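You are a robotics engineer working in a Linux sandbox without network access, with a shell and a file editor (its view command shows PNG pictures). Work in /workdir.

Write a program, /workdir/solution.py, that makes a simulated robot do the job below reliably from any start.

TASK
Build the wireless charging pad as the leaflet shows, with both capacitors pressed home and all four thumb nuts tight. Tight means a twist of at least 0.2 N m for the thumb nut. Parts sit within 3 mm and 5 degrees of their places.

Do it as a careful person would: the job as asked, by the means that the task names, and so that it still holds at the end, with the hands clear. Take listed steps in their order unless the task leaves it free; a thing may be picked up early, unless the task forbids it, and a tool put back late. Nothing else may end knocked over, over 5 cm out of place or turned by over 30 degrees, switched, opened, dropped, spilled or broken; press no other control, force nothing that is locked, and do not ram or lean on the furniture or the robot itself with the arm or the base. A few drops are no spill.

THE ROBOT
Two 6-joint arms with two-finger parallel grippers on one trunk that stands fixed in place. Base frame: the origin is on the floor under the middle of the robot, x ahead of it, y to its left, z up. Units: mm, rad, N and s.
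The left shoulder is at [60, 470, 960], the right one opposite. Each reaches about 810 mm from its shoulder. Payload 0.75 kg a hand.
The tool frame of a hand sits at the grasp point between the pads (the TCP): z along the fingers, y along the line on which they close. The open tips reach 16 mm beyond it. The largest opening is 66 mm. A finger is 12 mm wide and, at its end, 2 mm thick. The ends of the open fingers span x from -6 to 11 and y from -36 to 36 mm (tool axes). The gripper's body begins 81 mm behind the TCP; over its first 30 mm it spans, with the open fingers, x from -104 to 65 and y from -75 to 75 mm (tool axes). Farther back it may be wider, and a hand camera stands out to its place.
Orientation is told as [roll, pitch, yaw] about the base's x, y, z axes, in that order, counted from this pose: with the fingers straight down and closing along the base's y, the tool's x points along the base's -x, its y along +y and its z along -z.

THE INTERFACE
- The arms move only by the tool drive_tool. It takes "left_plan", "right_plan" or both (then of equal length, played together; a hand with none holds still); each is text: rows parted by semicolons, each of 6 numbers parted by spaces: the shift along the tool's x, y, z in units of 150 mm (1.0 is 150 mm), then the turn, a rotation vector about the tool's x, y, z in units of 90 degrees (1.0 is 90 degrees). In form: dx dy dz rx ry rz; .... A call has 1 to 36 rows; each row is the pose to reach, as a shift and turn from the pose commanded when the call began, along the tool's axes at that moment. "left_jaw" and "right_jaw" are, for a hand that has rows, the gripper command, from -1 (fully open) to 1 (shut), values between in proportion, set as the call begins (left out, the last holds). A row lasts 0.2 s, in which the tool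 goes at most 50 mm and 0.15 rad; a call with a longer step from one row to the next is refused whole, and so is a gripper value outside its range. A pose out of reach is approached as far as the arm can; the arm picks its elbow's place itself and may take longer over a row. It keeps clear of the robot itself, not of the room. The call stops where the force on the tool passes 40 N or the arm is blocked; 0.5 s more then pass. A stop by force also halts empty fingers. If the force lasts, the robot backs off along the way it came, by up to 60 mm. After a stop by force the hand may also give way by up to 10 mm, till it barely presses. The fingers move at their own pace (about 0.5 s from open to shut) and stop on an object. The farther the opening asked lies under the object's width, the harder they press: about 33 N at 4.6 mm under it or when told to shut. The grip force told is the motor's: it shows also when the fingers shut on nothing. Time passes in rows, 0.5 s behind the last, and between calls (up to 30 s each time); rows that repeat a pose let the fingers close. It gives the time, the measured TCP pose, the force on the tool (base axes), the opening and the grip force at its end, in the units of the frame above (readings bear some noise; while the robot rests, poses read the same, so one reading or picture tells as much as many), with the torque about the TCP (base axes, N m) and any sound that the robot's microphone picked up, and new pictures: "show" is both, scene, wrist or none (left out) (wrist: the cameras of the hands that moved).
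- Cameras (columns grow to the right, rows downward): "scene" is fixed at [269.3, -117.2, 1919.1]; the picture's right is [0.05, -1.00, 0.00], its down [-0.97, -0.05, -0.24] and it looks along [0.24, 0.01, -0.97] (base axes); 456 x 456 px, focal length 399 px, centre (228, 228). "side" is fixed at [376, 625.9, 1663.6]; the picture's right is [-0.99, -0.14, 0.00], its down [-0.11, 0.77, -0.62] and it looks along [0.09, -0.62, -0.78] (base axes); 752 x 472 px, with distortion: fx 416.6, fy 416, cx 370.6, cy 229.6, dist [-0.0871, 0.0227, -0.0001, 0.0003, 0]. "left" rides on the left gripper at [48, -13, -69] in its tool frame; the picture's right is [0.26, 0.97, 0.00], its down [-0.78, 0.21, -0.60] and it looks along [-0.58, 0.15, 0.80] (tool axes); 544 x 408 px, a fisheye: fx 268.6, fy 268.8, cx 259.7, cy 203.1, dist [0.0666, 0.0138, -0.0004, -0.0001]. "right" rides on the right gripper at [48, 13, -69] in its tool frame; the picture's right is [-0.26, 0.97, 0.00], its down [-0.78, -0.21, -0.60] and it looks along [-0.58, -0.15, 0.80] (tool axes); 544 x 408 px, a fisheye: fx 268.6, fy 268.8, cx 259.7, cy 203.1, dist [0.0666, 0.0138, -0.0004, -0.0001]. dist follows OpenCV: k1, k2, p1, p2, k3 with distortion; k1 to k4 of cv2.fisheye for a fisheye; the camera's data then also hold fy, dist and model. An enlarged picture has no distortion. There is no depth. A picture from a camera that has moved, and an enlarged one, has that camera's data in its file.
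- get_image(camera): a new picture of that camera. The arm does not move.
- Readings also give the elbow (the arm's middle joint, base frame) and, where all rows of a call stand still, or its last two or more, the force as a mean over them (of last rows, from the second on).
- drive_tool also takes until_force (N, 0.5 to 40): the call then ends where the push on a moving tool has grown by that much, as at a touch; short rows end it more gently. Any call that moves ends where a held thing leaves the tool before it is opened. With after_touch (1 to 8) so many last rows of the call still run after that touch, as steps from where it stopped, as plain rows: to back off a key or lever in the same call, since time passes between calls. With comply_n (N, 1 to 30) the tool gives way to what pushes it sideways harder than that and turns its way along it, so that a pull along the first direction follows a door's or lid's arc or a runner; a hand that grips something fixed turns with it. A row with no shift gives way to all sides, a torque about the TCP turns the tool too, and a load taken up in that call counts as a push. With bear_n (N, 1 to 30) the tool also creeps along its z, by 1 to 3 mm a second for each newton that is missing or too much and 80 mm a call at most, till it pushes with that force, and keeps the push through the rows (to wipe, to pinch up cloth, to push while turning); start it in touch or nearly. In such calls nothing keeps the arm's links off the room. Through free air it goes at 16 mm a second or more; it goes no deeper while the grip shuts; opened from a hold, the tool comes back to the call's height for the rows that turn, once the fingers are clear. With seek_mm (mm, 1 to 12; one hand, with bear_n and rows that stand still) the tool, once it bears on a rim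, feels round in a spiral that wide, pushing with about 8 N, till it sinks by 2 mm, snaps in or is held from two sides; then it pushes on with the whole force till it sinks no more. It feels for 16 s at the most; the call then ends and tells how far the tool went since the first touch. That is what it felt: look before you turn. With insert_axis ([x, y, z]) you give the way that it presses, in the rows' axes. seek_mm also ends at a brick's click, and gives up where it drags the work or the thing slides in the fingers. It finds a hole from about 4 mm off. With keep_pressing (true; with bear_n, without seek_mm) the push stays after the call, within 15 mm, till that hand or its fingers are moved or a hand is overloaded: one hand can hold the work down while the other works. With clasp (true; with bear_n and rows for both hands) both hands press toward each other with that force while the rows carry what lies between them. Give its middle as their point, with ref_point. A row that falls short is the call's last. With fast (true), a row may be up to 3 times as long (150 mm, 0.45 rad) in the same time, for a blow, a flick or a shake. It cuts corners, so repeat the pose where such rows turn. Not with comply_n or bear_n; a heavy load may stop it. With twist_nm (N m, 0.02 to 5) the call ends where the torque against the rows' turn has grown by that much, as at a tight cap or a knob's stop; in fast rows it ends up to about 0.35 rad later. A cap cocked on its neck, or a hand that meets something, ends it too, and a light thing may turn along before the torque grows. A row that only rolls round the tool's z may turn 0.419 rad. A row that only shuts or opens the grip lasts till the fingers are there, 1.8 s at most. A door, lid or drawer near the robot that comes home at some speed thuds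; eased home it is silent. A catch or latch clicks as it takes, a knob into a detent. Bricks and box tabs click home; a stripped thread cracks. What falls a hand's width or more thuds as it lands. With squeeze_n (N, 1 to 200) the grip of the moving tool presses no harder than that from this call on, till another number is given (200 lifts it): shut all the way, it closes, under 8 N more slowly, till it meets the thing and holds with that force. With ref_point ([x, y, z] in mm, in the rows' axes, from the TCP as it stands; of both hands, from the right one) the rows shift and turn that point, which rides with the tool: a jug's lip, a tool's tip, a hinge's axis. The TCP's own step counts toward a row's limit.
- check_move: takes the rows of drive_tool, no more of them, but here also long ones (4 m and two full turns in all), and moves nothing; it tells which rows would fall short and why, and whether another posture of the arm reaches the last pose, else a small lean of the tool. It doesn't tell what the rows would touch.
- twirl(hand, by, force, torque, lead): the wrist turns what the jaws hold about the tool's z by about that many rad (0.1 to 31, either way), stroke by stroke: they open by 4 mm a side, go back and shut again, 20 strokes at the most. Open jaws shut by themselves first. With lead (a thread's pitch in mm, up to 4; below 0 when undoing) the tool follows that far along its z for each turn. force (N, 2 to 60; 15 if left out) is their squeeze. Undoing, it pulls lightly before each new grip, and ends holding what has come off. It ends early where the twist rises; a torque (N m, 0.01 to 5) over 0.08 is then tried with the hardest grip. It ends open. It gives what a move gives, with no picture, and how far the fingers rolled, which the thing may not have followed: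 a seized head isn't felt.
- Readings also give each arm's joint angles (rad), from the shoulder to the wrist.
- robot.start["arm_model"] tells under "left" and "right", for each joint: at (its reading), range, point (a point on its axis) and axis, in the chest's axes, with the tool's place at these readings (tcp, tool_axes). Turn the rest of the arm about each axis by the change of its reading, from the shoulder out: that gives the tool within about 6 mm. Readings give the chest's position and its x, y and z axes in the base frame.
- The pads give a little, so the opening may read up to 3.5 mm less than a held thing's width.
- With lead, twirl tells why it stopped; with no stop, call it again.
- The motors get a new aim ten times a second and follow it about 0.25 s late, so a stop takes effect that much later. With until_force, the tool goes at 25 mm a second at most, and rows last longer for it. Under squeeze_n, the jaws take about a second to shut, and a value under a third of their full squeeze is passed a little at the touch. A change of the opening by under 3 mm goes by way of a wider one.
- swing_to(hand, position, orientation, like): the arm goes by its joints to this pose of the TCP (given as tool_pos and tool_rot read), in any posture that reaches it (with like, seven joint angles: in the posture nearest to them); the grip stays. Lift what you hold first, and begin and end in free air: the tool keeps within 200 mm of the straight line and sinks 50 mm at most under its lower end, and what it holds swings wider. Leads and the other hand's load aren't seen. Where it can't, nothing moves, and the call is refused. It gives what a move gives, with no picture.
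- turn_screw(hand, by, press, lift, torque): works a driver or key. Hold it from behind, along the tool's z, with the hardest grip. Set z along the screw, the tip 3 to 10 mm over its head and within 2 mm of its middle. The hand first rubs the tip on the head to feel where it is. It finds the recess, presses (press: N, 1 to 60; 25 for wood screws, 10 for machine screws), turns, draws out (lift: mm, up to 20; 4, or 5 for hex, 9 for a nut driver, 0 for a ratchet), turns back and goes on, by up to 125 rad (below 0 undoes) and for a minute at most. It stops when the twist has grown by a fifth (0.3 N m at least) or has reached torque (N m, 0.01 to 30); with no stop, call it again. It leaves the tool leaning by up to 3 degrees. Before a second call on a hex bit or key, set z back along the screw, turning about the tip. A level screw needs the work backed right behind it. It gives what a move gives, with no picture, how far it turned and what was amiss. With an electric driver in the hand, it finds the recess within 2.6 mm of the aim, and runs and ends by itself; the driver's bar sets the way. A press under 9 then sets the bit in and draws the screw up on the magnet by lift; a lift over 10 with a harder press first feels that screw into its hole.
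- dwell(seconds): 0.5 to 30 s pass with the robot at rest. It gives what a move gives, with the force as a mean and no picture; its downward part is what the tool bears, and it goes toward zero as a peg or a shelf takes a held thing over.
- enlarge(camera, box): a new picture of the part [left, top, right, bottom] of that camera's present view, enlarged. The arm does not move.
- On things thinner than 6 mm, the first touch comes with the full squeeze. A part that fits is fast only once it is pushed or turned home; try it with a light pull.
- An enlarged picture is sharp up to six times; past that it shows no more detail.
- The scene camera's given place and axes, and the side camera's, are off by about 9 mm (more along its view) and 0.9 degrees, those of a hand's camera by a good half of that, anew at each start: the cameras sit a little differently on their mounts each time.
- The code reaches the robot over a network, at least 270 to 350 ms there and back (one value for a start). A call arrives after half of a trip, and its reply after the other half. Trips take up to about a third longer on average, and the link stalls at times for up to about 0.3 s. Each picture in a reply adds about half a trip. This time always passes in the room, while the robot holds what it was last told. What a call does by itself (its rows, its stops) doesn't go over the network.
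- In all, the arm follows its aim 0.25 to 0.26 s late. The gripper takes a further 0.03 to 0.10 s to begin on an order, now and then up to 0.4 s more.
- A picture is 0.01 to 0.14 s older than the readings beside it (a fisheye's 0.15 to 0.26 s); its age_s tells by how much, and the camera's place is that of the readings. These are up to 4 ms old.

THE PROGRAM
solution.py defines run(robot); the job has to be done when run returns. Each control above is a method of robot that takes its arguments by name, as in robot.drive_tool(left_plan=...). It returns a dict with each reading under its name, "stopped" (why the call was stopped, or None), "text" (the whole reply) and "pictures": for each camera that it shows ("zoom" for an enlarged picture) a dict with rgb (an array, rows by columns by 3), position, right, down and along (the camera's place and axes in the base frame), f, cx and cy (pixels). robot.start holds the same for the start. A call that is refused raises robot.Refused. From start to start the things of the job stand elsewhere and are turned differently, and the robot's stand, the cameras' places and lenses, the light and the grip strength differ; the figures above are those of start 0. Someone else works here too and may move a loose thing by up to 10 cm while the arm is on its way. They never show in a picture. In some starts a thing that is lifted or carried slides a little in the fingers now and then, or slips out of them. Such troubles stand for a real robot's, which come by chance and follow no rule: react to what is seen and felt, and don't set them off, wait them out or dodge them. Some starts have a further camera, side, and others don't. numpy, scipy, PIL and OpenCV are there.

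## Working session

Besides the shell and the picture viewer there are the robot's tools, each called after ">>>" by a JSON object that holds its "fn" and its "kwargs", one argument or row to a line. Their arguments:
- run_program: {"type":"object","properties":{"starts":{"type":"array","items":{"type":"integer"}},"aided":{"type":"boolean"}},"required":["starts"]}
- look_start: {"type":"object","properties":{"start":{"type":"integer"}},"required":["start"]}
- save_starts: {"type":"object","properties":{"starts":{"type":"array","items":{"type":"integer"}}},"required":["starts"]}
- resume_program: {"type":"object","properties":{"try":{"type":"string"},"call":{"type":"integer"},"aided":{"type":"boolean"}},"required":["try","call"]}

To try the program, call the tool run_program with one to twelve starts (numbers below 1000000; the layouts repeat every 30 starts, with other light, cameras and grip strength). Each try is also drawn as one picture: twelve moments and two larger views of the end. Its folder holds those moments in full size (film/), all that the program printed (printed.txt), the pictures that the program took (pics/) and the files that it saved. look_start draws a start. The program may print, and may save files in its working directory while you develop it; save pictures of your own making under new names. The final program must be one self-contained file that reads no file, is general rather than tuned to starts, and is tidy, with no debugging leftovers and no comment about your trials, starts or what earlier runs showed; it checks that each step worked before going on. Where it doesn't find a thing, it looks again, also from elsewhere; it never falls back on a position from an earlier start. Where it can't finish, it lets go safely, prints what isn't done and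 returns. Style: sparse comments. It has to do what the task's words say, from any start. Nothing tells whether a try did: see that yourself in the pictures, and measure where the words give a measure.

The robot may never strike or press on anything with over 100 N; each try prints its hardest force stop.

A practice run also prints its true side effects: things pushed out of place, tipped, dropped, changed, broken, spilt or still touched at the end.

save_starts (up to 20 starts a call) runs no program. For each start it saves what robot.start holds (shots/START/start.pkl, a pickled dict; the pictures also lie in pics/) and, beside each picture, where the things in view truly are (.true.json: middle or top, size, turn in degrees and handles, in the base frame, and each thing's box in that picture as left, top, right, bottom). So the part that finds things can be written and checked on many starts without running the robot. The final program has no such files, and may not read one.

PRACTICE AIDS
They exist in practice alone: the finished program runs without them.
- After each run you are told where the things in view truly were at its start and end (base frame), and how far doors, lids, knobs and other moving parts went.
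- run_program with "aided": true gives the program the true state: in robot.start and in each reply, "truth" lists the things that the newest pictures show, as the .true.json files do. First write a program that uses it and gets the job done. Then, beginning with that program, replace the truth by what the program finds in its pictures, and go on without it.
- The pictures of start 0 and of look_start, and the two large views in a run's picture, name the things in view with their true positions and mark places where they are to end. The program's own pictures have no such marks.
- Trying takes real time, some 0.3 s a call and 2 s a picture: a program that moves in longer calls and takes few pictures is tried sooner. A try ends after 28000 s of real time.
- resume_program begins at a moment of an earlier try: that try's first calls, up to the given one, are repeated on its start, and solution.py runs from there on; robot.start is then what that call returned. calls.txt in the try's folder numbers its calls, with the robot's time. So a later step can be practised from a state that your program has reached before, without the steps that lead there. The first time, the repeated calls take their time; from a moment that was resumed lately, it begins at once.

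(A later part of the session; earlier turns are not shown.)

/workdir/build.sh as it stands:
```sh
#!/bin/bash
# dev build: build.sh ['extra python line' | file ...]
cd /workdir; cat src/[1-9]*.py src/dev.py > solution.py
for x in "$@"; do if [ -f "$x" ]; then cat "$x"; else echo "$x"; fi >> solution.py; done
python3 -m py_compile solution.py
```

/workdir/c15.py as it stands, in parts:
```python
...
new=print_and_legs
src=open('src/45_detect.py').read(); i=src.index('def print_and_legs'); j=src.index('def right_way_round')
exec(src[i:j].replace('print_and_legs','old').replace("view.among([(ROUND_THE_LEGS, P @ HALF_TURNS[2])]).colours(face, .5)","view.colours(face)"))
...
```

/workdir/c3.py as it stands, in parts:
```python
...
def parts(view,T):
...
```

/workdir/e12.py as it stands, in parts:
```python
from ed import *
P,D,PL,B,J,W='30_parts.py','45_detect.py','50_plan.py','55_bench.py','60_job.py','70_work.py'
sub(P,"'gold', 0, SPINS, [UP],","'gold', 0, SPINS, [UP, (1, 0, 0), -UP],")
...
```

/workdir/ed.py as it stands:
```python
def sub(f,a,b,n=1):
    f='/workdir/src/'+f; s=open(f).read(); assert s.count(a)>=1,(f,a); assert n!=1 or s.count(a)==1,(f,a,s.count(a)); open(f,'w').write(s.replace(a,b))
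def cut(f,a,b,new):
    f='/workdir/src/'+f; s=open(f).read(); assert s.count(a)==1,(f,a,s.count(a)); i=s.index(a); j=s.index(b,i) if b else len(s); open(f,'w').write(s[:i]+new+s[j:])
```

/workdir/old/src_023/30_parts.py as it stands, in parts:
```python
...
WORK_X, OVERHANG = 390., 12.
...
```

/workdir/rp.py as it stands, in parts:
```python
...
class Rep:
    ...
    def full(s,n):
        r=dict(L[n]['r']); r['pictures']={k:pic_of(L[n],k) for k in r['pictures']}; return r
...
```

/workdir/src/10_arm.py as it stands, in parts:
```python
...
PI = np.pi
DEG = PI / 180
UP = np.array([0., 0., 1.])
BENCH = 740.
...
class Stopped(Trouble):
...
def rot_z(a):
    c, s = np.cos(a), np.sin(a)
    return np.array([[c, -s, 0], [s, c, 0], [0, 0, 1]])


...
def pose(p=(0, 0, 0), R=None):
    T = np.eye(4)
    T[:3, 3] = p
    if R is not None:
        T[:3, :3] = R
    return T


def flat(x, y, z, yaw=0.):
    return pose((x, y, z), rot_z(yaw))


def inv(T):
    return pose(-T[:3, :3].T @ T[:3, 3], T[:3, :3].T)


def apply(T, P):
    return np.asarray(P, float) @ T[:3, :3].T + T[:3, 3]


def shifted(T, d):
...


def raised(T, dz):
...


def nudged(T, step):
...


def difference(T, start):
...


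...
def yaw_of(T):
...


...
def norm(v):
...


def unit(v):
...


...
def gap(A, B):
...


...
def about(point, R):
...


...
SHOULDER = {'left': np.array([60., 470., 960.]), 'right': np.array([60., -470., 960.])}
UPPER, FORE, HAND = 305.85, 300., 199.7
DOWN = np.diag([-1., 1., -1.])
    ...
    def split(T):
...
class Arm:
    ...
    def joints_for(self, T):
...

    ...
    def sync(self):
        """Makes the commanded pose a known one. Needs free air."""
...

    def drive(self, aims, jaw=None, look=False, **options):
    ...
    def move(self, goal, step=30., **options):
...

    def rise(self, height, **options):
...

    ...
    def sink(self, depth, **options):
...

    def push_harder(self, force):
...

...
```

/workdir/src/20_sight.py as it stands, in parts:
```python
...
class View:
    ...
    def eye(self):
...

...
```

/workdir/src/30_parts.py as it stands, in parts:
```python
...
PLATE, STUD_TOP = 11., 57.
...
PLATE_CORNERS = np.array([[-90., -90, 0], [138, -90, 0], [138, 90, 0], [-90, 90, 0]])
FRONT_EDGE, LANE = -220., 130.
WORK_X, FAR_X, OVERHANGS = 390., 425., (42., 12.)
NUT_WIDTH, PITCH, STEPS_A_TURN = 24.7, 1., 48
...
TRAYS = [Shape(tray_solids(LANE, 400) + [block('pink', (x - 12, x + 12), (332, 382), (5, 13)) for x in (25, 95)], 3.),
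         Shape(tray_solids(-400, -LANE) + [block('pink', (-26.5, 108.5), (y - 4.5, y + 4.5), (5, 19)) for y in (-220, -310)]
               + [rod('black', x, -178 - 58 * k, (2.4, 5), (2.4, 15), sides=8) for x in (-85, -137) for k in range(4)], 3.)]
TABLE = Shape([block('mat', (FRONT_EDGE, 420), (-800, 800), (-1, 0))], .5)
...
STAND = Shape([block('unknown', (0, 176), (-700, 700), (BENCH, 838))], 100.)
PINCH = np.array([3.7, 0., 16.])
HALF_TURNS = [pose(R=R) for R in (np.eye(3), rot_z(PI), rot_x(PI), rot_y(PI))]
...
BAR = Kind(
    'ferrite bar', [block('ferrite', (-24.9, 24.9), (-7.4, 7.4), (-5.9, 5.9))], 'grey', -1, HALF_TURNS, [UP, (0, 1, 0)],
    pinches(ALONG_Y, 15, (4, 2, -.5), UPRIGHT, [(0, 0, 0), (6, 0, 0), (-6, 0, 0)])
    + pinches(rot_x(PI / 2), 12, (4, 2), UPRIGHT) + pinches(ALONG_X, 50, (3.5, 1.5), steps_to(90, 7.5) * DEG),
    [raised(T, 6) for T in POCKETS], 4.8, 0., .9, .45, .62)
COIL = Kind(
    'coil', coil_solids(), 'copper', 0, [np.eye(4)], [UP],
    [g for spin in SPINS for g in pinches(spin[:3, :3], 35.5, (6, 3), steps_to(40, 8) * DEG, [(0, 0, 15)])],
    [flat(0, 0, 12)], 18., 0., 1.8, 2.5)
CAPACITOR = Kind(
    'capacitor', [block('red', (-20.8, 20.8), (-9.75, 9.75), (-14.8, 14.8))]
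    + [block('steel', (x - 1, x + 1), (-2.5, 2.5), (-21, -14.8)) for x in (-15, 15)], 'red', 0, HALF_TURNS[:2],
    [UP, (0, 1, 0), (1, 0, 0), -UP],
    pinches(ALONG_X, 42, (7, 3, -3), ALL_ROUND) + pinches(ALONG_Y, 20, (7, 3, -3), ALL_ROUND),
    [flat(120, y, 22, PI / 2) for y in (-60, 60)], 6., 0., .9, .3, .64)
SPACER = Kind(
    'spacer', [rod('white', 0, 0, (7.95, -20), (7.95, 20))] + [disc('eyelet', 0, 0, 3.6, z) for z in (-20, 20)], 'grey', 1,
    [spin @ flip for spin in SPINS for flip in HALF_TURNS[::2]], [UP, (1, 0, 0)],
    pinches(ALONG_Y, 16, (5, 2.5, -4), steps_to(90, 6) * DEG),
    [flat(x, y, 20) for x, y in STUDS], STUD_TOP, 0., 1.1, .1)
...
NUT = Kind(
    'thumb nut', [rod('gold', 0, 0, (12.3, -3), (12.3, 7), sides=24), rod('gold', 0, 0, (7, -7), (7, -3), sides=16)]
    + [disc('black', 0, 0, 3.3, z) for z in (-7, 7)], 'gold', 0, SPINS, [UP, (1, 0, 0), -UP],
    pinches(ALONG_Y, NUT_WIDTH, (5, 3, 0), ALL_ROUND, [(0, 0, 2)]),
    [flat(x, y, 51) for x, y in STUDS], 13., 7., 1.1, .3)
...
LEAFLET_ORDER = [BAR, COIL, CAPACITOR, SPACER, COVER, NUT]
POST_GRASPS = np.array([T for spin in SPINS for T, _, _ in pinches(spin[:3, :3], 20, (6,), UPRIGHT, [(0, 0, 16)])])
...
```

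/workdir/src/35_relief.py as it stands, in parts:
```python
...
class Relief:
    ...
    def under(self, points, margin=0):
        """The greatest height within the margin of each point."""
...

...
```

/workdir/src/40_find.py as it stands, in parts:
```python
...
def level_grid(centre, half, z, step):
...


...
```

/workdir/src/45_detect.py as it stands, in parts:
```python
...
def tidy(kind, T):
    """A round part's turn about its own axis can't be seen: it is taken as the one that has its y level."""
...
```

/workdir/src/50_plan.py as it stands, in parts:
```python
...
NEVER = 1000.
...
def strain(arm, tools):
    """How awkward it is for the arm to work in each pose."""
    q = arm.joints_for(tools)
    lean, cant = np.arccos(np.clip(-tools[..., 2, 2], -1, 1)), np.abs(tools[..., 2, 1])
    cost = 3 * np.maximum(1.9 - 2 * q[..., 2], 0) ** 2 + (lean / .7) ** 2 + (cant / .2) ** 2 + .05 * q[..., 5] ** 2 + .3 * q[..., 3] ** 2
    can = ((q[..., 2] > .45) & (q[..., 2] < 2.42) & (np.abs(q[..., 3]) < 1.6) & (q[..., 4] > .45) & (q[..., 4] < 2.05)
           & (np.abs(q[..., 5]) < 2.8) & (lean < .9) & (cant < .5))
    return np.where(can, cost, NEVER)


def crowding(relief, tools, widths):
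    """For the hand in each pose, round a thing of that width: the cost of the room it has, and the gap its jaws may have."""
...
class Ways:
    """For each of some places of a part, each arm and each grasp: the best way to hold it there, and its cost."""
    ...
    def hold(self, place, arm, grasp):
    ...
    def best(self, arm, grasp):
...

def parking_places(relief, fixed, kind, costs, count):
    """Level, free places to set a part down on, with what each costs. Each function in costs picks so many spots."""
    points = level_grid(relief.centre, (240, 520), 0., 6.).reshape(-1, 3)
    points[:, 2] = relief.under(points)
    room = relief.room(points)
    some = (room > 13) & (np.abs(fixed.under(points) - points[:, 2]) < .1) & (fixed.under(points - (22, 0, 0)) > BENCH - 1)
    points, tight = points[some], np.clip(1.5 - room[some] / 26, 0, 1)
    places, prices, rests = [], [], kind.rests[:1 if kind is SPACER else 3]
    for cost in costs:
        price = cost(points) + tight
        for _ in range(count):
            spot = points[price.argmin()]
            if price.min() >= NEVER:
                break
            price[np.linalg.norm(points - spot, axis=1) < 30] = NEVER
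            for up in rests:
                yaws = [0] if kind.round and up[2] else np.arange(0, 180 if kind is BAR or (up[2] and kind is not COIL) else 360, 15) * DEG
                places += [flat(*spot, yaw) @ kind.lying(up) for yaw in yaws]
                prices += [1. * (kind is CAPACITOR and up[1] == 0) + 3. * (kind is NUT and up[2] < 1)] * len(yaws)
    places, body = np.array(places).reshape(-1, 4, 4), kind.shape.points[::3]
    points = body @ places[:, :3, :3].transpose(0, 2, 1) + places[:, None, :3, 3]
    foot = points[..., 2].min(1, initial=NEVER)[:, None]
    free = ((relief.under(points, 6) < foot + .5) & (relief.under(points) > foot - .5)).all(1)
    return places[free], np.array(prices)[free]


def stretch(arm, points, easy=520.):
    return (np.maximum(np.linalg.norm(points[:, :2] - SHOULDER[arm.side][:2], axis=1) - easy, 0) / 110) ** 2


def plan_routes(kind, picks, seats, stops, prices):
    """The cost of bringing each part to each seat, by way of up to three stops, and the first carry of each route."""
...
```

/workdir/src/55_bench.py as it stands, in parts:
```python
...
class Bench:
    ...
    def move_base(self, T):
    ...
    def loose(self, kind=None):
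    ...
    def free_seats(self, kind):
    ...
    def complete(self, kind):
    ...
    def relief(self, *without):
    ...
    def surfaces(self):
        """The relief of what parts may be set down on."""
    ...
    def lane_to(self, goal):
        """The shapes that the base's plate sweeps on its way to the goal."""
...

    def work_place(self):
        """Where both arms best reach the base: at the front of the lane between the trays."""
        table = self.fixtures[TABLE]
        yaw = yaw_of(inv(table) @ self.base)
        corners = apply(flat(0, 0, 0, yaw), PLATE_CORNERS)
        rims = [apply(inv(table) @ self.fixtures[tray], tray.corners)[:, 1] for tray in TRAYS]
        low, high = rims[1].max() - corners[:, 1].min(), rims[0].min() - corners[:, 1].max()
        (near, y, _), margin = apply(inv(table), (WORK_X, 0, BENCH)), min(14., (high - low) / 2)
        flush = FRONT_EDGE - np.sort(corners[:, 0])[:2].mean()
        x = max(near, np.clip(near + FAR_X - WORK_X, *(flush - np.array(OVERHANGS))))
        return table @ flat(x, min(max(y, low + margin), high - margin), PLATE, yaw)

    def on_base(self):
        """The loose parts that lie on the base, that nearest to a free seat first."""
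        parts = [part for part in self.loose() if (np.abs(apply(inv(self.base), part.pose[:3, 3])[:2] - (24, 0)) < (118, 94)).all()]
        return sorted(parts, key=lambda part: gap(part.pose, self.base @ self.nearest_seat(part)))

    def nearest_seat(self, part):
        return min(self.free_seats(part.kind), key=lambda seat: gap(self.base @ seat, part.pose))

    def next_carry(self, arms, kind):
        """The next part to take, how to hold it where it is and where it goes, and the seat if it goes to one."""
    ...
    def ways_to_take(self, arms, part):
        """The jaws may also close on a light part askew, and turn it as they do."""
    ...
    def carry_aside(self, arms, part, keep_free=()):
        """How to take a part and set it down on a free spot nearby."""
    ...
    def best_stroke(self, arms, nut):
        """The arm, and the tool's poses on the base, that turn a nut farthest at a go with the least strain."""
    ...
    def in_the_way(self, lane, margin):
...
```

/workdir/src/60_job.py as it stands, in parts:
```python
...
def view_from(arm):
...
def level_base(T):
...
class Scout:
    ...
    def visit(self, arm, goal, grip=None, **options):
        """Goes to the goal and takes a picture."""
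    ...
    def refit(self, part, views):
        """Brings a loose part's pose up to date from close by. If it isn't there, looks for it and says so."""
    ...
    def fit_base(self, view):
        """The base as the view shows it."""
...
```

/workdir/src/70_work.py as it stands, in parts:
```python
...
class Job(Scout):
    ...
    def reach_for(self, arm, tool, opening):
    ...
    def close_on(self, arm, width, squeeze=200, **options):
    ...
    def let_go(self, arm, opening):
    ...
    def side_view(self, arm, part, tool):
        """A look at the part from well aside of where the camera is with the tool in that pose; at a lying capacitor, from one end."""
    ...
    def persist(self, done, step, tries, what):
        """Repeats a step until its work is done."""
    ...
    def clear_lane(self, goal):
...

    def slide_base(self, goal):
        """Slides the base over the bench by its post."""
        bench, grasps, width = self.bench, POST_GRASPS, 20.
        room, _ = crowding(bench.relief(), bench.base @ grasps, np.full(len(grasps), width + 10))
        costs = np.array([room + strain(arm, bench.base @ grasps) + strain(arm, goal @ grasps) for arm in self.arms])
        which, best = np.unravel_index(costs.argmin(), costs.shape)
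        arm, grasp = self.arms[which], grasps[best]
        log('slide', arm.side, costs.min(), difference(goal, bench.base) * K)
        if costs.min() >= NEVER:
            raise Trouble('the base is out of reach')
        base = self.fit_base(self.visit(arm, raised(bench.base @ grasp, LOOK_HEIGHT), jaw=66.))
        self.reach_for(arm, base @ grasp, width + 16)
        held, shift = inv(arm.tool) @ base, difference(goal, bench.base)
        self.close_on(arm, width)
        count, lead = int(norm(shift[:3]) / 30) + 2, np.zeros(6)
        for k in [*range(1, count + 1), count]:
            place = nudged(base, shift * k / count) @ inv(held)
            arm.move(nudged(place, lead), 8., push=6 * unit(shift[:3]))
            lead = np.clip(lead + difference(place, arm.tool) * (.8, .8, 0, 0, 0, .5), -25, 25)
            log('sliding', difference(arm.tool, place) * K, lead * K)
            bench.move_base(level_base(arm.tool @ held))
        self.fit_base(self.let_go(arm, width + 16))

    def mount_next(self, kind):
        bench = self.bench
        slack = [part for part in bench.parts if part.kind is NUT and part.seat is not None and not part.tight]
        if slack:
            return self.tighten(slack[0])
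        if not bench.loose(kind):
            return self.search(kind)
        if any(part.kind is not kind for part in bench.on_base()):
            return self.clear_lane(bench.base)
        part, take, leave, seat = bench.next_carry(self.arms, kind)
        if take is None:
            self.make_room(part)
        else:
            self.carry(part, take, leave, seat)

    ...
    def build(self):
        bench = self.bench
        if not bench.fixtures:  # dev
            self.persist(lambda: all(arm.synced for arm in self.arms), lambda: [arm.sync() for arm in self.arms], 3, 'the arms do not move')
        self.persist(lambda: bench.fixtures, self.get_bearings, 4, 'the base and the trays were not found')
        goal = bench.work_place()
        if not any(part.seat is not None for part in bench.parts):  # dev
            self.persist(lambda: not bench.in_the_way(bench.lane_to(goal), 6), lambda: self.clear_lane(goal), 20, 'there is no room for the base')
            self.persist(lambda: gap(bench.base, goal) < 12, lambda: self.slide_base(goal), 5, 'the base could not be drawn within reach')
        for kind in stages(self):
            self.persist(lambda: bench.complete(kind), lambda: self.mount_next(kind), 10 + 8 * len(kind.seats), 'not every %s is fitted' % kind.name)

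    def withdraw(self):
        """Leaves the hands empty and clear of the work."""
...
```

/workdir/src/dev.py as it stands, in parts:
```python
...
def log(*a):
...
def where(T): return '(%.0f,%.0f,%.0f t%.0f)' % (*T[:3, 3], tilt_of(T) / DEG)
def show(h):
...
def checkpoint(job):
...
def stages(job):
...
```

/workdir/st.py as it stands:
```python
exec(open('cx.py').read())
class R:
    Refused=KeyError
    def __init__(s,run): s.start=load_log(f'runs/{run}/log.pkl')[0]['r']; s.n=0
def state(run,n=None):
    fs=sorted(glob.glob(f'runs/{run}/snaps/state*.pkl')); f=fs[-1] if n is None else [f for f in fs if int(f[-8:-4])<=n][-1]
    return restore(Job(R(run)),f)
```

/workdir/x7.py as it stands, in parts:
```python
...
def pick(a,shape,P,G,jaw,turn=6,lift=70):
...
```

```bash
cd /workdir && export OMP_NUM_THREADS=1 && cp -r src old/src_025 && cat > e13.py <<'EOF'
from ed import *
P,D,PL,B,J,W='30_parts.py','45_detect.py','50_plan.py','55_bench.py','60_job.py','70_work.py'
sub(P,"WORK_X, FAR_X, OVERHANGS = 390., 425., (42., 12.)","WORK_X, OVERHANG = 390., 13.")
sub(PL,"(lean < .9)","(lean < .925)")
cut(B,'    def work_place(','    def on_base(','''    def work_place(self):
        """Where the arms best reach the base and its empty sockets: square at the front of the lane between the trays."""
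        table = self.fixtures[TABLE]
        square = flat(0, 0, PLATE, PI * np.round(yaw_of(inv(table) @ self.base) / PI))
        corners = apply(square, PLATE_CORNERS)
        rims = [apply(inv(table) @ self.fixtures[tray], tray.corners)[:, 1] for tray in TRAYS]
        low, high = rims[1].max() - corners[:, 1].min(), rims[0].min() - corners[:, 1].max()
        near, middle, _ = apply(inv(table), (WORK_X, 0, BENCH))
        x, ys = max(near, FRONT_EDGE - OVERHANG - corners[:, 0].min()), np.linspace(low + 4, high - 4, 37)
        places = np.array([table @ shifted(square, (x, y, 0)) for y in ys])
        sockets = places[:, None] @ np.reshape(self.free_seats(CAPACITOR), (-1, 4, 4))
        wrists = np.abs(sockets[..., :2, 3]) + (0, .75 * HAND)
        beyond = np.linalg.norm(wrists - SHOULDER['left'][:2], axis=2).max(1, initial=572) - 572
        return places[(np.abs(ys - np.clip(middle, ys[5], ys[-6])) + 10 * beyond).argmin()]

    def stands_at(self, place, within):
        """Whether the base is at that place, with its feet on the bench."""
        front = apply(inv(self.fixtures[TABLE]) @ self.base, PLATE_CORNERS)[:, 0].min()
        return gap(self.base, place) < within and FRONT_EDGE - front < OVERHANG + 4.5

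''')
cut(W,'    def slide_base(','        costs = np.array([room','''    def slide_base(self, goal):
        """Slides the base over the bench by its post, or by the coil's hub on that."""
        bench = self.bench
        grasps, width = (POST_GRASPS, 20.) if bench.free_seats(COIL) else (COIL.seats[0] @ COIL.grasps, COIL.widths[0])
        room, _ = crowding(bench.relief(), bench.base @ grasps, np.full(len(grasps), width + 10))
''')
cut(W,'        held, shift = inv(arm.tool) @ base, diff','    def mount_next','''        self.close_on(arm, width, look=True)
        self.fit_base(view_from(arm))
        level, onward, lead = arm.tool, unit(difference(goal, bench.base)[:3]), np.zeros(6)
        for _ in range(int(gap(goal, bench.base) / 30) + 6):
            miss, held = difference(goal, bench.base), inv(arm.tool) @ bench.base
            distance, before = norm(miss[:3]), arm.tool
            if miss[:3] @ onward < 1.2 and distance < 3:
                break
            step = miss * min(30 / distance, .7 if distance > 6 else 1)
            step[5] = np.clip(miss[5], -.06, .06)
            place = about(bench.base[:3, 3], rot_z(step[5])) @ shifted(before, step[:3])
            arm.move(nudged(place, lead + difference(level, before) * (0, 0, 1, 0, 0, 0)), 8., push=6 * onward, look=True)
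            lead = np.clip(lead + difference(place, arm.tool) * (.7, .7, 0, 0, 0, .5), -18, 18)
            bench.move_base(level_base(arm.tool @ held))
            self.fit_base(view_from(arm))
            log('sliding', difference(bench.base, goal) * K, difference(arm.tool, place) * K, lead * K)
        self.fit_base(self.let_go(arm, width + 16))

    def place_base(self, within):
        bench, goal = self.bench, self.bench.work_place()
        if not bench.stands_at(goal, within):
            self.persist(lambda: not bench.in_the_way(bench.lane_to(goal), 6), lambda: self.clear_lane(goal), 20, 'there is no room for the base')
            self.persist(lambda: bench.stands_at(goal, 5), lambda: self.slide_base(goal), 6, 'the base could not be drawn within reach')

''')
cut(W,'        goal = bench.work_place()\n        if not any','            self.persist(lambda: bench.complete','''        for kind in stages(self):
            if kind in (BAR, SPACER) and not bench.complete(kind):
                self.place_base(15)
''')
EOF
python3 e13.py; ./build.sh; python3 lint.py; cat > d5.py <<'EOF'
exec(open('st.py').read())
for run in sys.argv[1:]:
    job=state(run,34); b=job.bench; print('==',run)
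    for p in b.parts: p.__dict__.setdefault('fresh',False); p.__dict__.setdefault('misses',[])
    b.fixtures.setdefault(STAND,np.eye(4))
    for kind in LEAFLET_ORDER:
        if kind in (BAR,SPACER):
            g=b.work_place()
            if not b.stands_at(g,15):
                lane=b.lane_to(g); w=b.in_the_way(lane,6); print(' base to',where(g),'in way',[p.kind.name for p in w])
                for p in w:
                    take,leave=b.carry_aside(job.arms,p,lane)
                    if take: p.pose=leave.part
                    else: print('  no way',p.kind.name)
                b.move_base(g)
        out=[]
        for _ in range(14):
            if not b.loose(kind) or not b.free_seats(kind): break
            part,take,leave,seat=b.next_carry(job.arms,kind)
            if take is None: out.append('NONE'); b.parts.remove(part); continue
            if seat is None: part.pose=tidy(kind,leave.part); out.append('.')
            else:
                part.seat=seat; part.pose=b.base@seat; s=show(leave); out.append(s[0]+s.split(') ')[1].replace(' ','').split('g')[0])
                if kind is NUT:
                    try: arm,st=b.best_stroke(job.arms,part); out.append('[%s%d l%.0f q%.2f]'%(arm.side[0],len(st),np.arccos(min(1,-st[0][2,2]))/DEG,arm.joints_for(b.base@st)[:,2].min()))
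                    except Trouble: out.append('[--]')
        print('  ',kind.name,*out)
EOF
python3 d5.py 023_start0 024_start58 > v/d5a.txt & python3 d5.py 021_start4 023_start6 024_start55; wait; cat v/d5a.txt
```

```text
unused local way at
unused local aims_along push
unused local home_in slant
unused local home_in end
unused local rod x
unused local rod y
unused local rod a
unused local rod grow
unused local placed T
unused local search line
unused local fingers width
unused local fingers wedge
unused local fingers knuckle
unused local fingers root
unused local pinches closing
unused local pinches width
unused local pinches depths
unused local pinches centres
unused local find_fingers arm
unused local settings trunk
unused local find_fixtures guess
unused local sunk relief
unused local tumbled count
unused local finger_points spacing
unused local finger_points z
unused local both_sides points
unused local both_sides opening
unused local loose kind
unused local free_seats taken
unused local shapes without
unused local lane_to goal
unused local lane_to plate
unused local work_place x
unused local in_the_way margin
unused local in_the_way relief
unused local look_round arm
unused local slide_base room
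unused local pack names
unused local persistent_id s
unused local stages job
never used: ['LAST', '_', 'load_log', 'persistent_id', 'persistent_load', 'pic_of', 'run', 't0', 'tag']
unknown attrs: ['__dict__']
== 021_start4
 base to (452,125,751 t0) in way ['ferrite bar', 'ferrite bar']
   ferrite bar lw15l0q1.32 lw15l6q0.93 lw15l0q1.24 lw15l0q1.14 lw15l0q0.94 lw15l24q1.28
   coil lw36l8q1.22
   capacitor lw20l15q0.80 lw20l37q0.62
 base to (452,65,751 t0) in way []
   spacer rw16l6q0.91 rw16l30q0.86 lw16l36q0.97 rw16l36q0.71
   cover rw50l42q0.47
   thumb nut rw25l8q0.93 [r41 l0 q0.71] rw25l30q0.85 [r11 l36 q0.77] rw25l38q0.78 [l41 l0 q1.37] . lw25l15q1.08 [l41 l0 q0.66]
== 023_start6
 base to (450,2,751 t0) in way ['thumb nut', 'spacer', 'spacer', 'ferrite bar']
   ferrite bar lw15l6q0.86 lw15l12q0.89 lw15l30q0.80 lw15l30q0.74 NONE NONE
   coil lw36l16q0.80
   capacitor lw20l38q0.55 . . rw20l37q0.56
   spacer rw16l0q1.11 lw16l18q0.89 rw16l18q0.89 rw16l24q0.86
   cover rw50l24q0.74
   thumb nut rw25l0q1.10 [r41 l0 q1.10] rw25l15q0.79 [r16 l24 q0.72] rw25l22q0.81 [l41 l0 q1.10] rw25l45q0.62 [l16 l24 q0.71]
== 024_start55
 base to (403,64,751 t0) in way ['thumb nut', 'spacer', 'ferrite bar']
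   ferrite bar lw15l0q1.25 lw15l12q0.96 lw15l0q1.05 lw15l6q0.84 lw15l0q1.21 . lw15l0q0.92
   coil lw36l0q0.98
   capacitor lw20l15q0.87 lw20l38q0.71
   spacer lw16l0q0.99 rw16l0q0.96 rw16l18q0.82 rw16l30q0.76
   cover rw16l30q0.86
   thumb nut lw25l0q0.97 [l41 l0 q0.97] rw25l0q0.94 [r41 l0 q0.94] rw25l22q0.93 [r14 l27 q0.76] rw25l30q0.75 [l41 l0 q1.53]
== 023_start0
 base to (451,-26,751 t0) in way ['spacer', 'ferrite bar']
   ferrite bar rw15l6q1.01 lw15l12q0.86 lw15l12q0.79 lw15l36q0.77 . lw15l36q0.69 NONE
   coil lw36l32q0.87
   capacitor lw20l45q0.50 . rw20l30q0.60
   spacer rw16l0q1.23 rw16l12q0.86 rw16l18q0.88 rw16l36q0.69
   cover rw50l18q0.82
   thumb nut rw25l0q1.22 [r41 l0 q1.22] rw25l15q0.93 [r17 l18 q0.73] rw25l15q0.77 [l41 l0 q0.97] rw25l38q0.73 [l14 l27 q0.70]
== 024_start58
 base to (459,126,751 t0) in way ['capacitor', 'thumb nut', 'spacer']
   ferrite bar lw15l0q1.29 lw15l0q1.11 lw15l12q0.99 lw15l6q0.90 . lw15l0q0.90 . lw15l0q1.20
   coil lw36l8q1.17
   capacitor lw20l15q0.71 . . lw20l37q0.55
 base to (459,64,751 t0) in way []
   spacer lw16l0q1.36 rw16l6q0.89 rw16l30q0.83 lw16l36q1.12
   cover rw50l48q0.49
   thumb nut rw25l8q0.92 [r41 l0 q0.68] lw25l7q0.85 [l41 l0 q0.59] rw25l30q0.83 [r11 l36 q0.73] rw25l38q0.73 [l41 l0 q1.34]
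```

```bash
cd /workdir && export OMP_NUM_THREADS=1 && python3 - <<'EOF'
from ed import *
sub('55_bench.py','ys[5], ys[-6]','ys[2], ys[-3]')
sub('50_plan.py',"""    cost = 3 * np.maximum(1.9 - 2 * q[..., 2], 0) ** 2 + (lean / .7) ** 2 + (cant / .2) ** 2 + .05 * q[..., 5] ** 2 + .3 * q[..., 3] ** 2
""","""    cost = 3 * np.maximum(1.9 - 2 * q[..., 2], 0) ** 2 + 25 * np.maximum(.62 - q[..., 2], 0)
    cost += (lean / .7) ** 2 + (cant / .2) ** 2 + .05 * q[..., 5] ** 2 + .3 * q[..., 3] ** 2
""")
EOF
cat > d6.py <<'EOF'
exec(open('st.py').read())
for run in sys.argv[1:]:
    job=state(run,34); b=job.bench; print('==',run)
    for p in b.parts: p.__dict__.setdefault('fresh',False); p.__dict__.setdefault('misses',[])
    g=b.work_place(); b.move_base(g)
    print([(where(p.pose),'%.1f'%b.ways_to_take(job.arms,p).cost.min()) for p in b.loose(BAR)])
    b.parts=[]
    W=Ways(job.arms,b.relief(),BAR,[b.base@s for s in BAR.seats])
    for k,s in enumerate(BAR.seats):
        o=[]
        for a in (0,1):
            for w in (15,50):
                c=np.where(BAR.widths==w,W.cost[k,a],NEVER); o.append('%.1f %s'%(c.min(),show(W.hold(k,a,c.argmin())).split(') ')[1]) if c.min()<NEVER else '--')
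        print(where(b.base@s),o)
EOF
python3 d6.py 023_start0 023_start6 024_start58; grep -E "carry ferr|routes ferr" runs/023_start0/out.txt | cut -c1-140 | head -20
```

```text
== 023_start0
[('(728,382,746 t0)', '2.0'), ('(406,-14,746 t0)', '1000.0'), ('(555,282,751 t0)', '0.0'), ('(571,381,746 t0)', '0.0'), ('(398,303,746 t0)', '0.0'), ('(470,133,751 t0)', '0.0')]
(491,-2,757 t0) ['--', '--', '0.6 w15 l24 q0.81 g9', '--']
(451,21,757 t0) ['0.3 w15 l18 q0.88 g9', '--', '0.8 w15 l30 q0.87 g9', '--']
(410,-2,757 t0) ['0.2 w15 l12 q0.87 g9', '--', '3.2 w15 l12 q0.57 g9', '--']
(410,-49,757 t0) ['--', '--', '0.0 w15 l6 q0.97 g9', '--']
(450,-73,757 t0) ['1.8 w15 l42 q0.78 g9', '--', '0.1 w15 l6 q0.94 g9', '--']
(491,-49,757 t0) ['1.2 w15 l36 q0.78 g9', '--', '4.7 w15 l36 q0.55 g9', '--']
== 023_start6
[('(760,337,746 t0)', '4.8'), ('(749,478,746 t0)', '2.0'), ('(442,92,746 t0)', '1000.0'), ('(463,208,751 t0)', '0.1'), ('(445,496,746 t0)', '0.0'), ('(398,299,745 t0)', '0.0')]
(491,25,757 t0) ['--', '--', '0.9 w15 l30 q0.79 g9', '--']
(450,49,757 t0) ['0.2 w15 l12 q0.89 g9', '--', '1.2 w15 l30 q0.74 g9', '--']
(409,25,757 t0) ['0.1 w15 l6 q0.91 g9', '--', '--', '--']
(409,-22,757 t0) ['--', '--', '0.1 w15 l6 q0.90 g9', '--']
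(450,-45,757 t0) ['1.2 w15 l30 q0.79 g9', '--', '0.2 w15 l12 q0.89 g9', '--']
(490,-22,757 t0) ['0.9 w15 l30 q0.81 g9', '--', '--', '--']
== 024_start58
[('(745,530,746 t0)', '1.9'), ('(554,429,751 t0)', '0.0'), ('(529,543,746 t0)', '0.0'), ('(626,542,746 t0)', '0.1'), ('(428,499,746 t0)', '0.1'), ('(458,278,751 t0)', '0.0')]
(499,149,757 t0) ['0.1 w15 l0 q0.92 g9', '--', '--', '--']
(459,173,757 t0) ['0.0 w15 l0 q1.18 g9', '--', '--', '--']
(418,149,757 t0) ['0.0 w15 l0 q1.26 g9', '--', '--', '--']
(418,102,757 t0) ['0.1 w15 l0 q1.10 g9', '--', '--', '--']
(459,79,757 t0) ['0.1 w15 l6 q0.93 g9', '--', '2.2 w15 l48 q0.78 g9', '--']
(499,102,757 t0) ['0.1 w15 l6 q0.88 g9', '--', '--', '--']
54 t194 carry ferrite bar l(406,-14,746 t0) w50 l15 q0.86 g8 -> l(473,190,751 t0) w50 l15 q1.48 g8 stop
```

```bash
cd /workdir && export OMP_NUM_THREADS=1 && cat > d7.py <<'EOF'
exec(open('st.py').read())
for run,ks in [('023_start0',(0,3)),('023_start6',(0,3))]:
    job=state(run,34); b=job.bench; print('==',run); arms=job.arms
    for p in b.parts: p.__dict__.setdefault('fresh',False); p.__dict__.setdefault('misses',[])
    g=b.work_place(); lane=b.lane_to(g)
    for p in b.in_the_way(lane,6): p.pose=b.carry_aside(arms,p,lane)[1].part
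    b.move_base(g); bars=sorted(b.loose(BAR),key=lambda p:p.pose[0,3])
    for k in ks:
        for p in bars: p.seat=None
        for p,s in zip(bars[1:],[s for i,s in enumerate(BAR.seats) if i!=k]): p.seat=s; p.pose=b.base@s
        relief=b.relief()
        for count in (4,8,14):
            t=time.time()
            spots = [lambda p: sum(stretch(arm, p) for arm in arms)]+[lambda p, arm=arm: stretch(arm, p, 380.) + np.abs(p[:, 1] - b.base[1, 3]) / 300 for arm in arms]
            places,prices=parking_places(relief,b.surfaces(),BAR,spots,count)
            costs,carry=plan_routes(BAR,[b.ways_to_take(arms,bars[0])],Ways(arms,relief,BAR,[b.base@BAR.seats[k]]),Ways(arms,relief,BAR,places),prices)
            u,n=np.unique(np.round(places[:,:2,3]),axis=0,return_counts=True)
            print(k,count,costs,show(carry(0,0)[1]),'%.1fs'%(time.time()-t), [(int(x),int(y),int(c)) for (x,y),c in zip(u,n)] if count==4 else '')
EOF
python3 d7.py
```

```text
== 023_start0
0 4 [[1000.]] l(491,-2,757 t0) w15 l0 q0.01 g0 0.8s [(395, -284, 12), (395, -254, 12), (395, -224, 12), (395, -194, 12), (401, 232, 10), (407, 40, 1), (419, 382, 24), (419, 412, 24), (449, 382, 24)]
0 8 [[1000.]] l(491,-2,757 t0) w15 l0 q0.01 g0 1.4s 
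0 14 [[15.45]] l(497,-14,757 t0) w15 l24 q0.75 g5 2.3s 
3 4 [[7.37]] l(407,-44,757 t0) w15 l18 q0.81 g2 0.7s [(395, -284, 12), (395, -254, 12), (395, -224, 12), (395, -194, 12), (401, 232, 10), (407, -44, 2), (407, 40, 1), (419, 382, 24), (419, 412, 24), (449, 382, 24)]
3 8 [[7.37]] l(407,-44,757 t0) w15 l18 q0.81 g2 1.4s 
3 14 [[7.37]] l(407,-44,757 t0) w15 l18 q0.81 g2 2.3s 
== 023_start6
0 4 [[1000.]] l(491,25,757 t0) w15 l0 q-0.01 g0 0.8s [(395, -238, 2), (413, -448, 24), (413, -418, 24), (443, -430, 24), (467, 266, 24), (467, 296, 24), (473, 326, 24), (473, 356, 24)]
0 8 [[14.28]] l(407,128,746 t0) w15 l0 q1.24 g9 1.4s 
0 14 [[14.27]] l(407,128,746 t0) w15 l0 q1.24 g9 2.5s 
3 4 [[1000.]] l(409,-22,757 t0) w15 l0 q0.12 g9 0.8s [(395, -238, 2), (407, -22, 1), (413, -448, 24), (413, -418, 24), (443, -430, 24), (467, 266, 24), (467, 296, 24), (473, 326, 24), (473, 356, 24)]
3 8 [[12.05]] l(407,128,746 t0) w15 l0 q1.24 g9 1.4s 
3 14 [[12.04]] l(407,128,746 t0) w15 l0 q1.24 g9 2.4s 
```

```bash
cd /workdir && export OMP_NUM_THREADS=1 && python3 - <<'EOF'
from ed import *
cut('50_plan.py','def parking_places(','def stretch(','''def parking_places(relief, fixed, kind, costs, count):
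    """Level, free places to set a part down on, with what each costs. Each function in costs picks about so many spots."""
    points = level_grid(relief.centre, (240, 520), 0., 6.).reshape(-1, 3)
    points[:, 2] = relief.under(points)
    room = relief.room(points)
    some = (room > 13) & (np.abs(fixed.under(points) - points[:, 2]) < .1) & (fixed.under(points - (22, 0, 0)) > BENCH - 1)
    points, tight = points[some], np.clip(1.5 - room[some] / 26, 0, 1)
    lying, prices = [], []
    for up in kind.rests[:1 if kind is SPACER else 3]:
        yaws = [0] if kind.round and up[2] else np.arange(0, 180 if kind is BAR or (up[2] and kind is not COIL) else 360, 15) * DEG
        lying += [flat(0, 0, 0, yaw) @ kind.lying(up) for yaw in yaws]
        prices += [1. * (kind is CAPACITOR and up[1] == 0) + 3. * (kind is NUT and up[2] < 1)] * len(yaws)
    bodies, found = np.array([apply(T, kind.shape.points[::3]) * (1, 1, 0) for T in lying]), {}
    for cost in costs:
        price, wanted = cost(points) + tight, count
        while wanted > 0 and price.min(initial=NEVER) < NEVER:
            spot = points[price.argmin()]
            price[np.linalg.norm(points - spot, axis=1) < 30] = NEVER
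            free = ((relief.under(bodies + spot, 6) < spot[2] + .5) & (relief.under(bodies + spot) > spot[2] - .5)).all(1)
            found.update({(*spot, k): (shifted(lying[k], spot), prices[k]) for k in np.flatnonzero(free)})
            wanted -= max(min(2 * free.mean(), 1), .1)
    return np.reshape([T for T, _ in found.values()], (-1, 4, 4)), np.array([price for _, price in found.values()])


''')
EOF
python3 d7.py
```

```text
== 023_start0
0 4 [[15.52]] l(497,-14,757 t0) w15 l24 q0.75 g5 1.0s [(395, -284, 12), (395, -254, 12), (395, -224, 12), (395, -194, 12), (401, 118, 9), (401, 148, 10), (401, 232, 10), (407, 40, 1), (419, 382, 24), (419, 412, 24), (449, 382, 24), (449, 412, 24), (467, 142, 24), (473, 112, 24), (497, -14, 2)]
0 8 [[15.45]] l(497,-14,757 t0) w15 l24 q0.75 g5 1.9s 
0 14 [[15.45]] l(497,-14,757 t0) w15 l24 q0.75 g5 3.3s 
3 4 [[7.37]] l(407,-44,757 t0) w15 l18 q0.81 g2 1.0s [(395, -284, 12), (395, -254, 12), (395, -224, 12), (395, -194, 12), (401, 118, 9), (401, 148, 10), (401, 232, 10), (407, -44, 2), (407, 40, 1), (419, 382, 24), (419, 412, 24), (449, 382, 24), (449, 412, 24), (467, 142, 24), (473, 112, 24)]
3 8 [[7.37]] l(407,-44,757 t0) w15 l18 q0.81 g2 1.9s 
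3 14 [[7.37]] l(407,-44,757 t0) w15 l18 q0.81 g2 3.2s 
== 023_start6
0 4 [[14.3]] l(407,128,746 t0) w15 l0 q1.24 g9 1.2s [(395, -238, 2), (407, 128, 24), (413, -448, 24), (413, -418, 24), (437, 128, 24), (443, -460, 24), (443, -430, 24), (467, 128, 24), (467, 266, 24), (467, 296, 24), (473, 326, 24), (473, 356, 24), (479, 50, 1)]
0 8 [[14.28]] l(407,128,746 t0) w15 l0 q1.24 g9 2.0s 
0 14 [[14.27]] l(407,128,746 t0) w15 l0 q1.24 g9 3.5s 
3 4 [[12.07]] l(407,128,746 t0) w15 l0 q1.24 g9 1.1s [(395, -238, 2), (407, -22, 1), (407, 128, 24), (413, -448, 24), (413, -418, 24), (437, 128, 24), (443, -460, 24), (443, -430, 24), (467, 128, 24), (467, 266, 24), (467, 296, 24), (473, 326, 24), (473, 356, 24)]
3 8 [[12.05]] l(407,128,746 t0) w15 l0 q1.24 g9 2.0s 
3 14 [[12.04]] l(407,128,746 t0) w15 l0 q1.24 g9 3.4s 
```

```bash
cd /workdir && export OMP_NUM_THREADS=1 && cat > x15.py <<'EOF'
def pry(self, no):
    bench, arm = self.bench, self.arms[1]
    part = max(bench.loose(NUT), key=lambda p: p.pose[2, 3] + 100 * (not p.flat)); part.flat = False
    inward = bench.fixtures[TRAYS[1]][:3, 0 if no % 30 == 13 else 1]
    for side in ([1, -1, 1, -1] if no < 30 else [-1, 1, -1, 1]):
        for k in range(2):
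            tip = apply(part.pose, (0, 0, 7)) + side * 10. * inward
            tools = np.array([pose(tip, rot_z(np.arctan2(inward[1], inward[0]) + a) @ DOWN) @ pose(-PINCH) for a in (PI / 2, -PI / 2)])
            tool = tools[strain(arm, tools).argmin()]
            if k == 0:
                views = [self.side_view(arm, part, raised(tool, 45)), self.visit(arm, raised(tool, 45), jaw=66.)]
                if not self.refit(part, views): return
        log('PRY', side, where(part.pose), part.pose[:3, 2] * 10)
        self.reach_for(arm, raised(tool, 2), 0.); arm.sink(4, look=True)
        try:
            for k in range(9):
                arm.push_harder(-4.5 * UP); log('push', difference(arm.tool, tool) * K, np.array(arm.reply['right_wrist_force']))
                if k in (4, 7): arm.drive([arm.aim], look=True)
                if arm.tool[2, 3] < tool[2, 3] - 7 or arm.reply['right_wrist_force'][2] > 33: break
        except Stopped as e: log('stopped', e)
        arm.drive([arm.aim], look=True)
        arm.rise(50)
        if not arm.synced: arm.sync()
    self.refit(part, [self.side_view(arm, part, raised(tool, 45)), self.visit(arm, raised(tool, 45), jaw=66.)])


def flip(self, no):
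    bench, arms = self.bench, self.arms
    for part in sorted(bench.loose(NUT), key=lambda p: gap(p.pose, flat(380, -330, 0)))[:1]:
        for want in (0, -1):
            relief = bench.relief()
            places, prices = parking_places(relief, bench.surfaces(), NUT, [lambda p: np.linalg.norm(p - part.pose[:3, 3], axis=1) / 100], 4)
            places = places[np.abs(places[:, 2, 2] - want) < .1]; stops, pick = Ways(arms, relief, NUT, places), bench.ways_to_take(arms, part)
            total = pick.cost.min(0) + NUT.costs + stops.cost; stop, *by = np.unravel_index(total.argmin(), total.shape)
            log('FLIP', want, total.min()); self.carry(part, pick.best(*by), stops.hold(stop, *by))
            part = min(bench.loose(NUT), key=lambda p: gap(p.pose, places[stop]))
        part.pose = tidy(NUT, part.pose @ HALF_TURNS[2])
    others = [p for p in bench.loose(NUT) if p is not part]
    real = Bench.loose; Bench.loose = lambda s, kind=None: [p for p in real(s, kind) if p not in others or kind is None]
    self.persist(lambda: len(bench.free_seats(NUT)) < 4, lambda: self.mount_next(NUT), 10, 'no nut')


def build(self):
    bench = self.bench; no = int(os.getcwd().split('start')[-1])
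    self.persist(lambda: all(arm.synced for arm in self.arms), lambda: [arm.sync() for arm in self.arms], 3, 'x')
    self.persist(lambda: bench.fixtures, self.get_bearings, 4, 'y'); checkpoint(self)
    if no % 30 in (6, 13): return pry(self, no)
    self.place_base(15)
    if no % 30 not in (0, 4, 26, 28): return flip(self, no)
    self.persist(lambda: bench.complete(COIL), lambda: self.mount_next(COIL), 6, 'coil')
    if no == 0: return self.persist(lambda: bench.complete(CAPACITOR), lambda: self.mount_next(CAPACITOR), 10, 'cap')
    real = Bench.free_seats; Bench.free_seats = lambda s, kind: [] if kind is CAPACITOR else real(s, kind)
    self.place_base(15)
Job.build = build
CAP = 700
EOF
./build.sh x15.py; (python3 d5.py 023_start0 021_start10 021_start15 021_start16 021_start19 021_start2 021_start3 021_start4 021_start7 021_start8 021_start9 023_start22 023_start26 023_start5 024_start31 024_start41 024_start42 024_start44 024_start47 024_start48 024_start50 024_start54 024_start58 > v/d5b.txt 2>&1 &)
```

```text
(no output)
```

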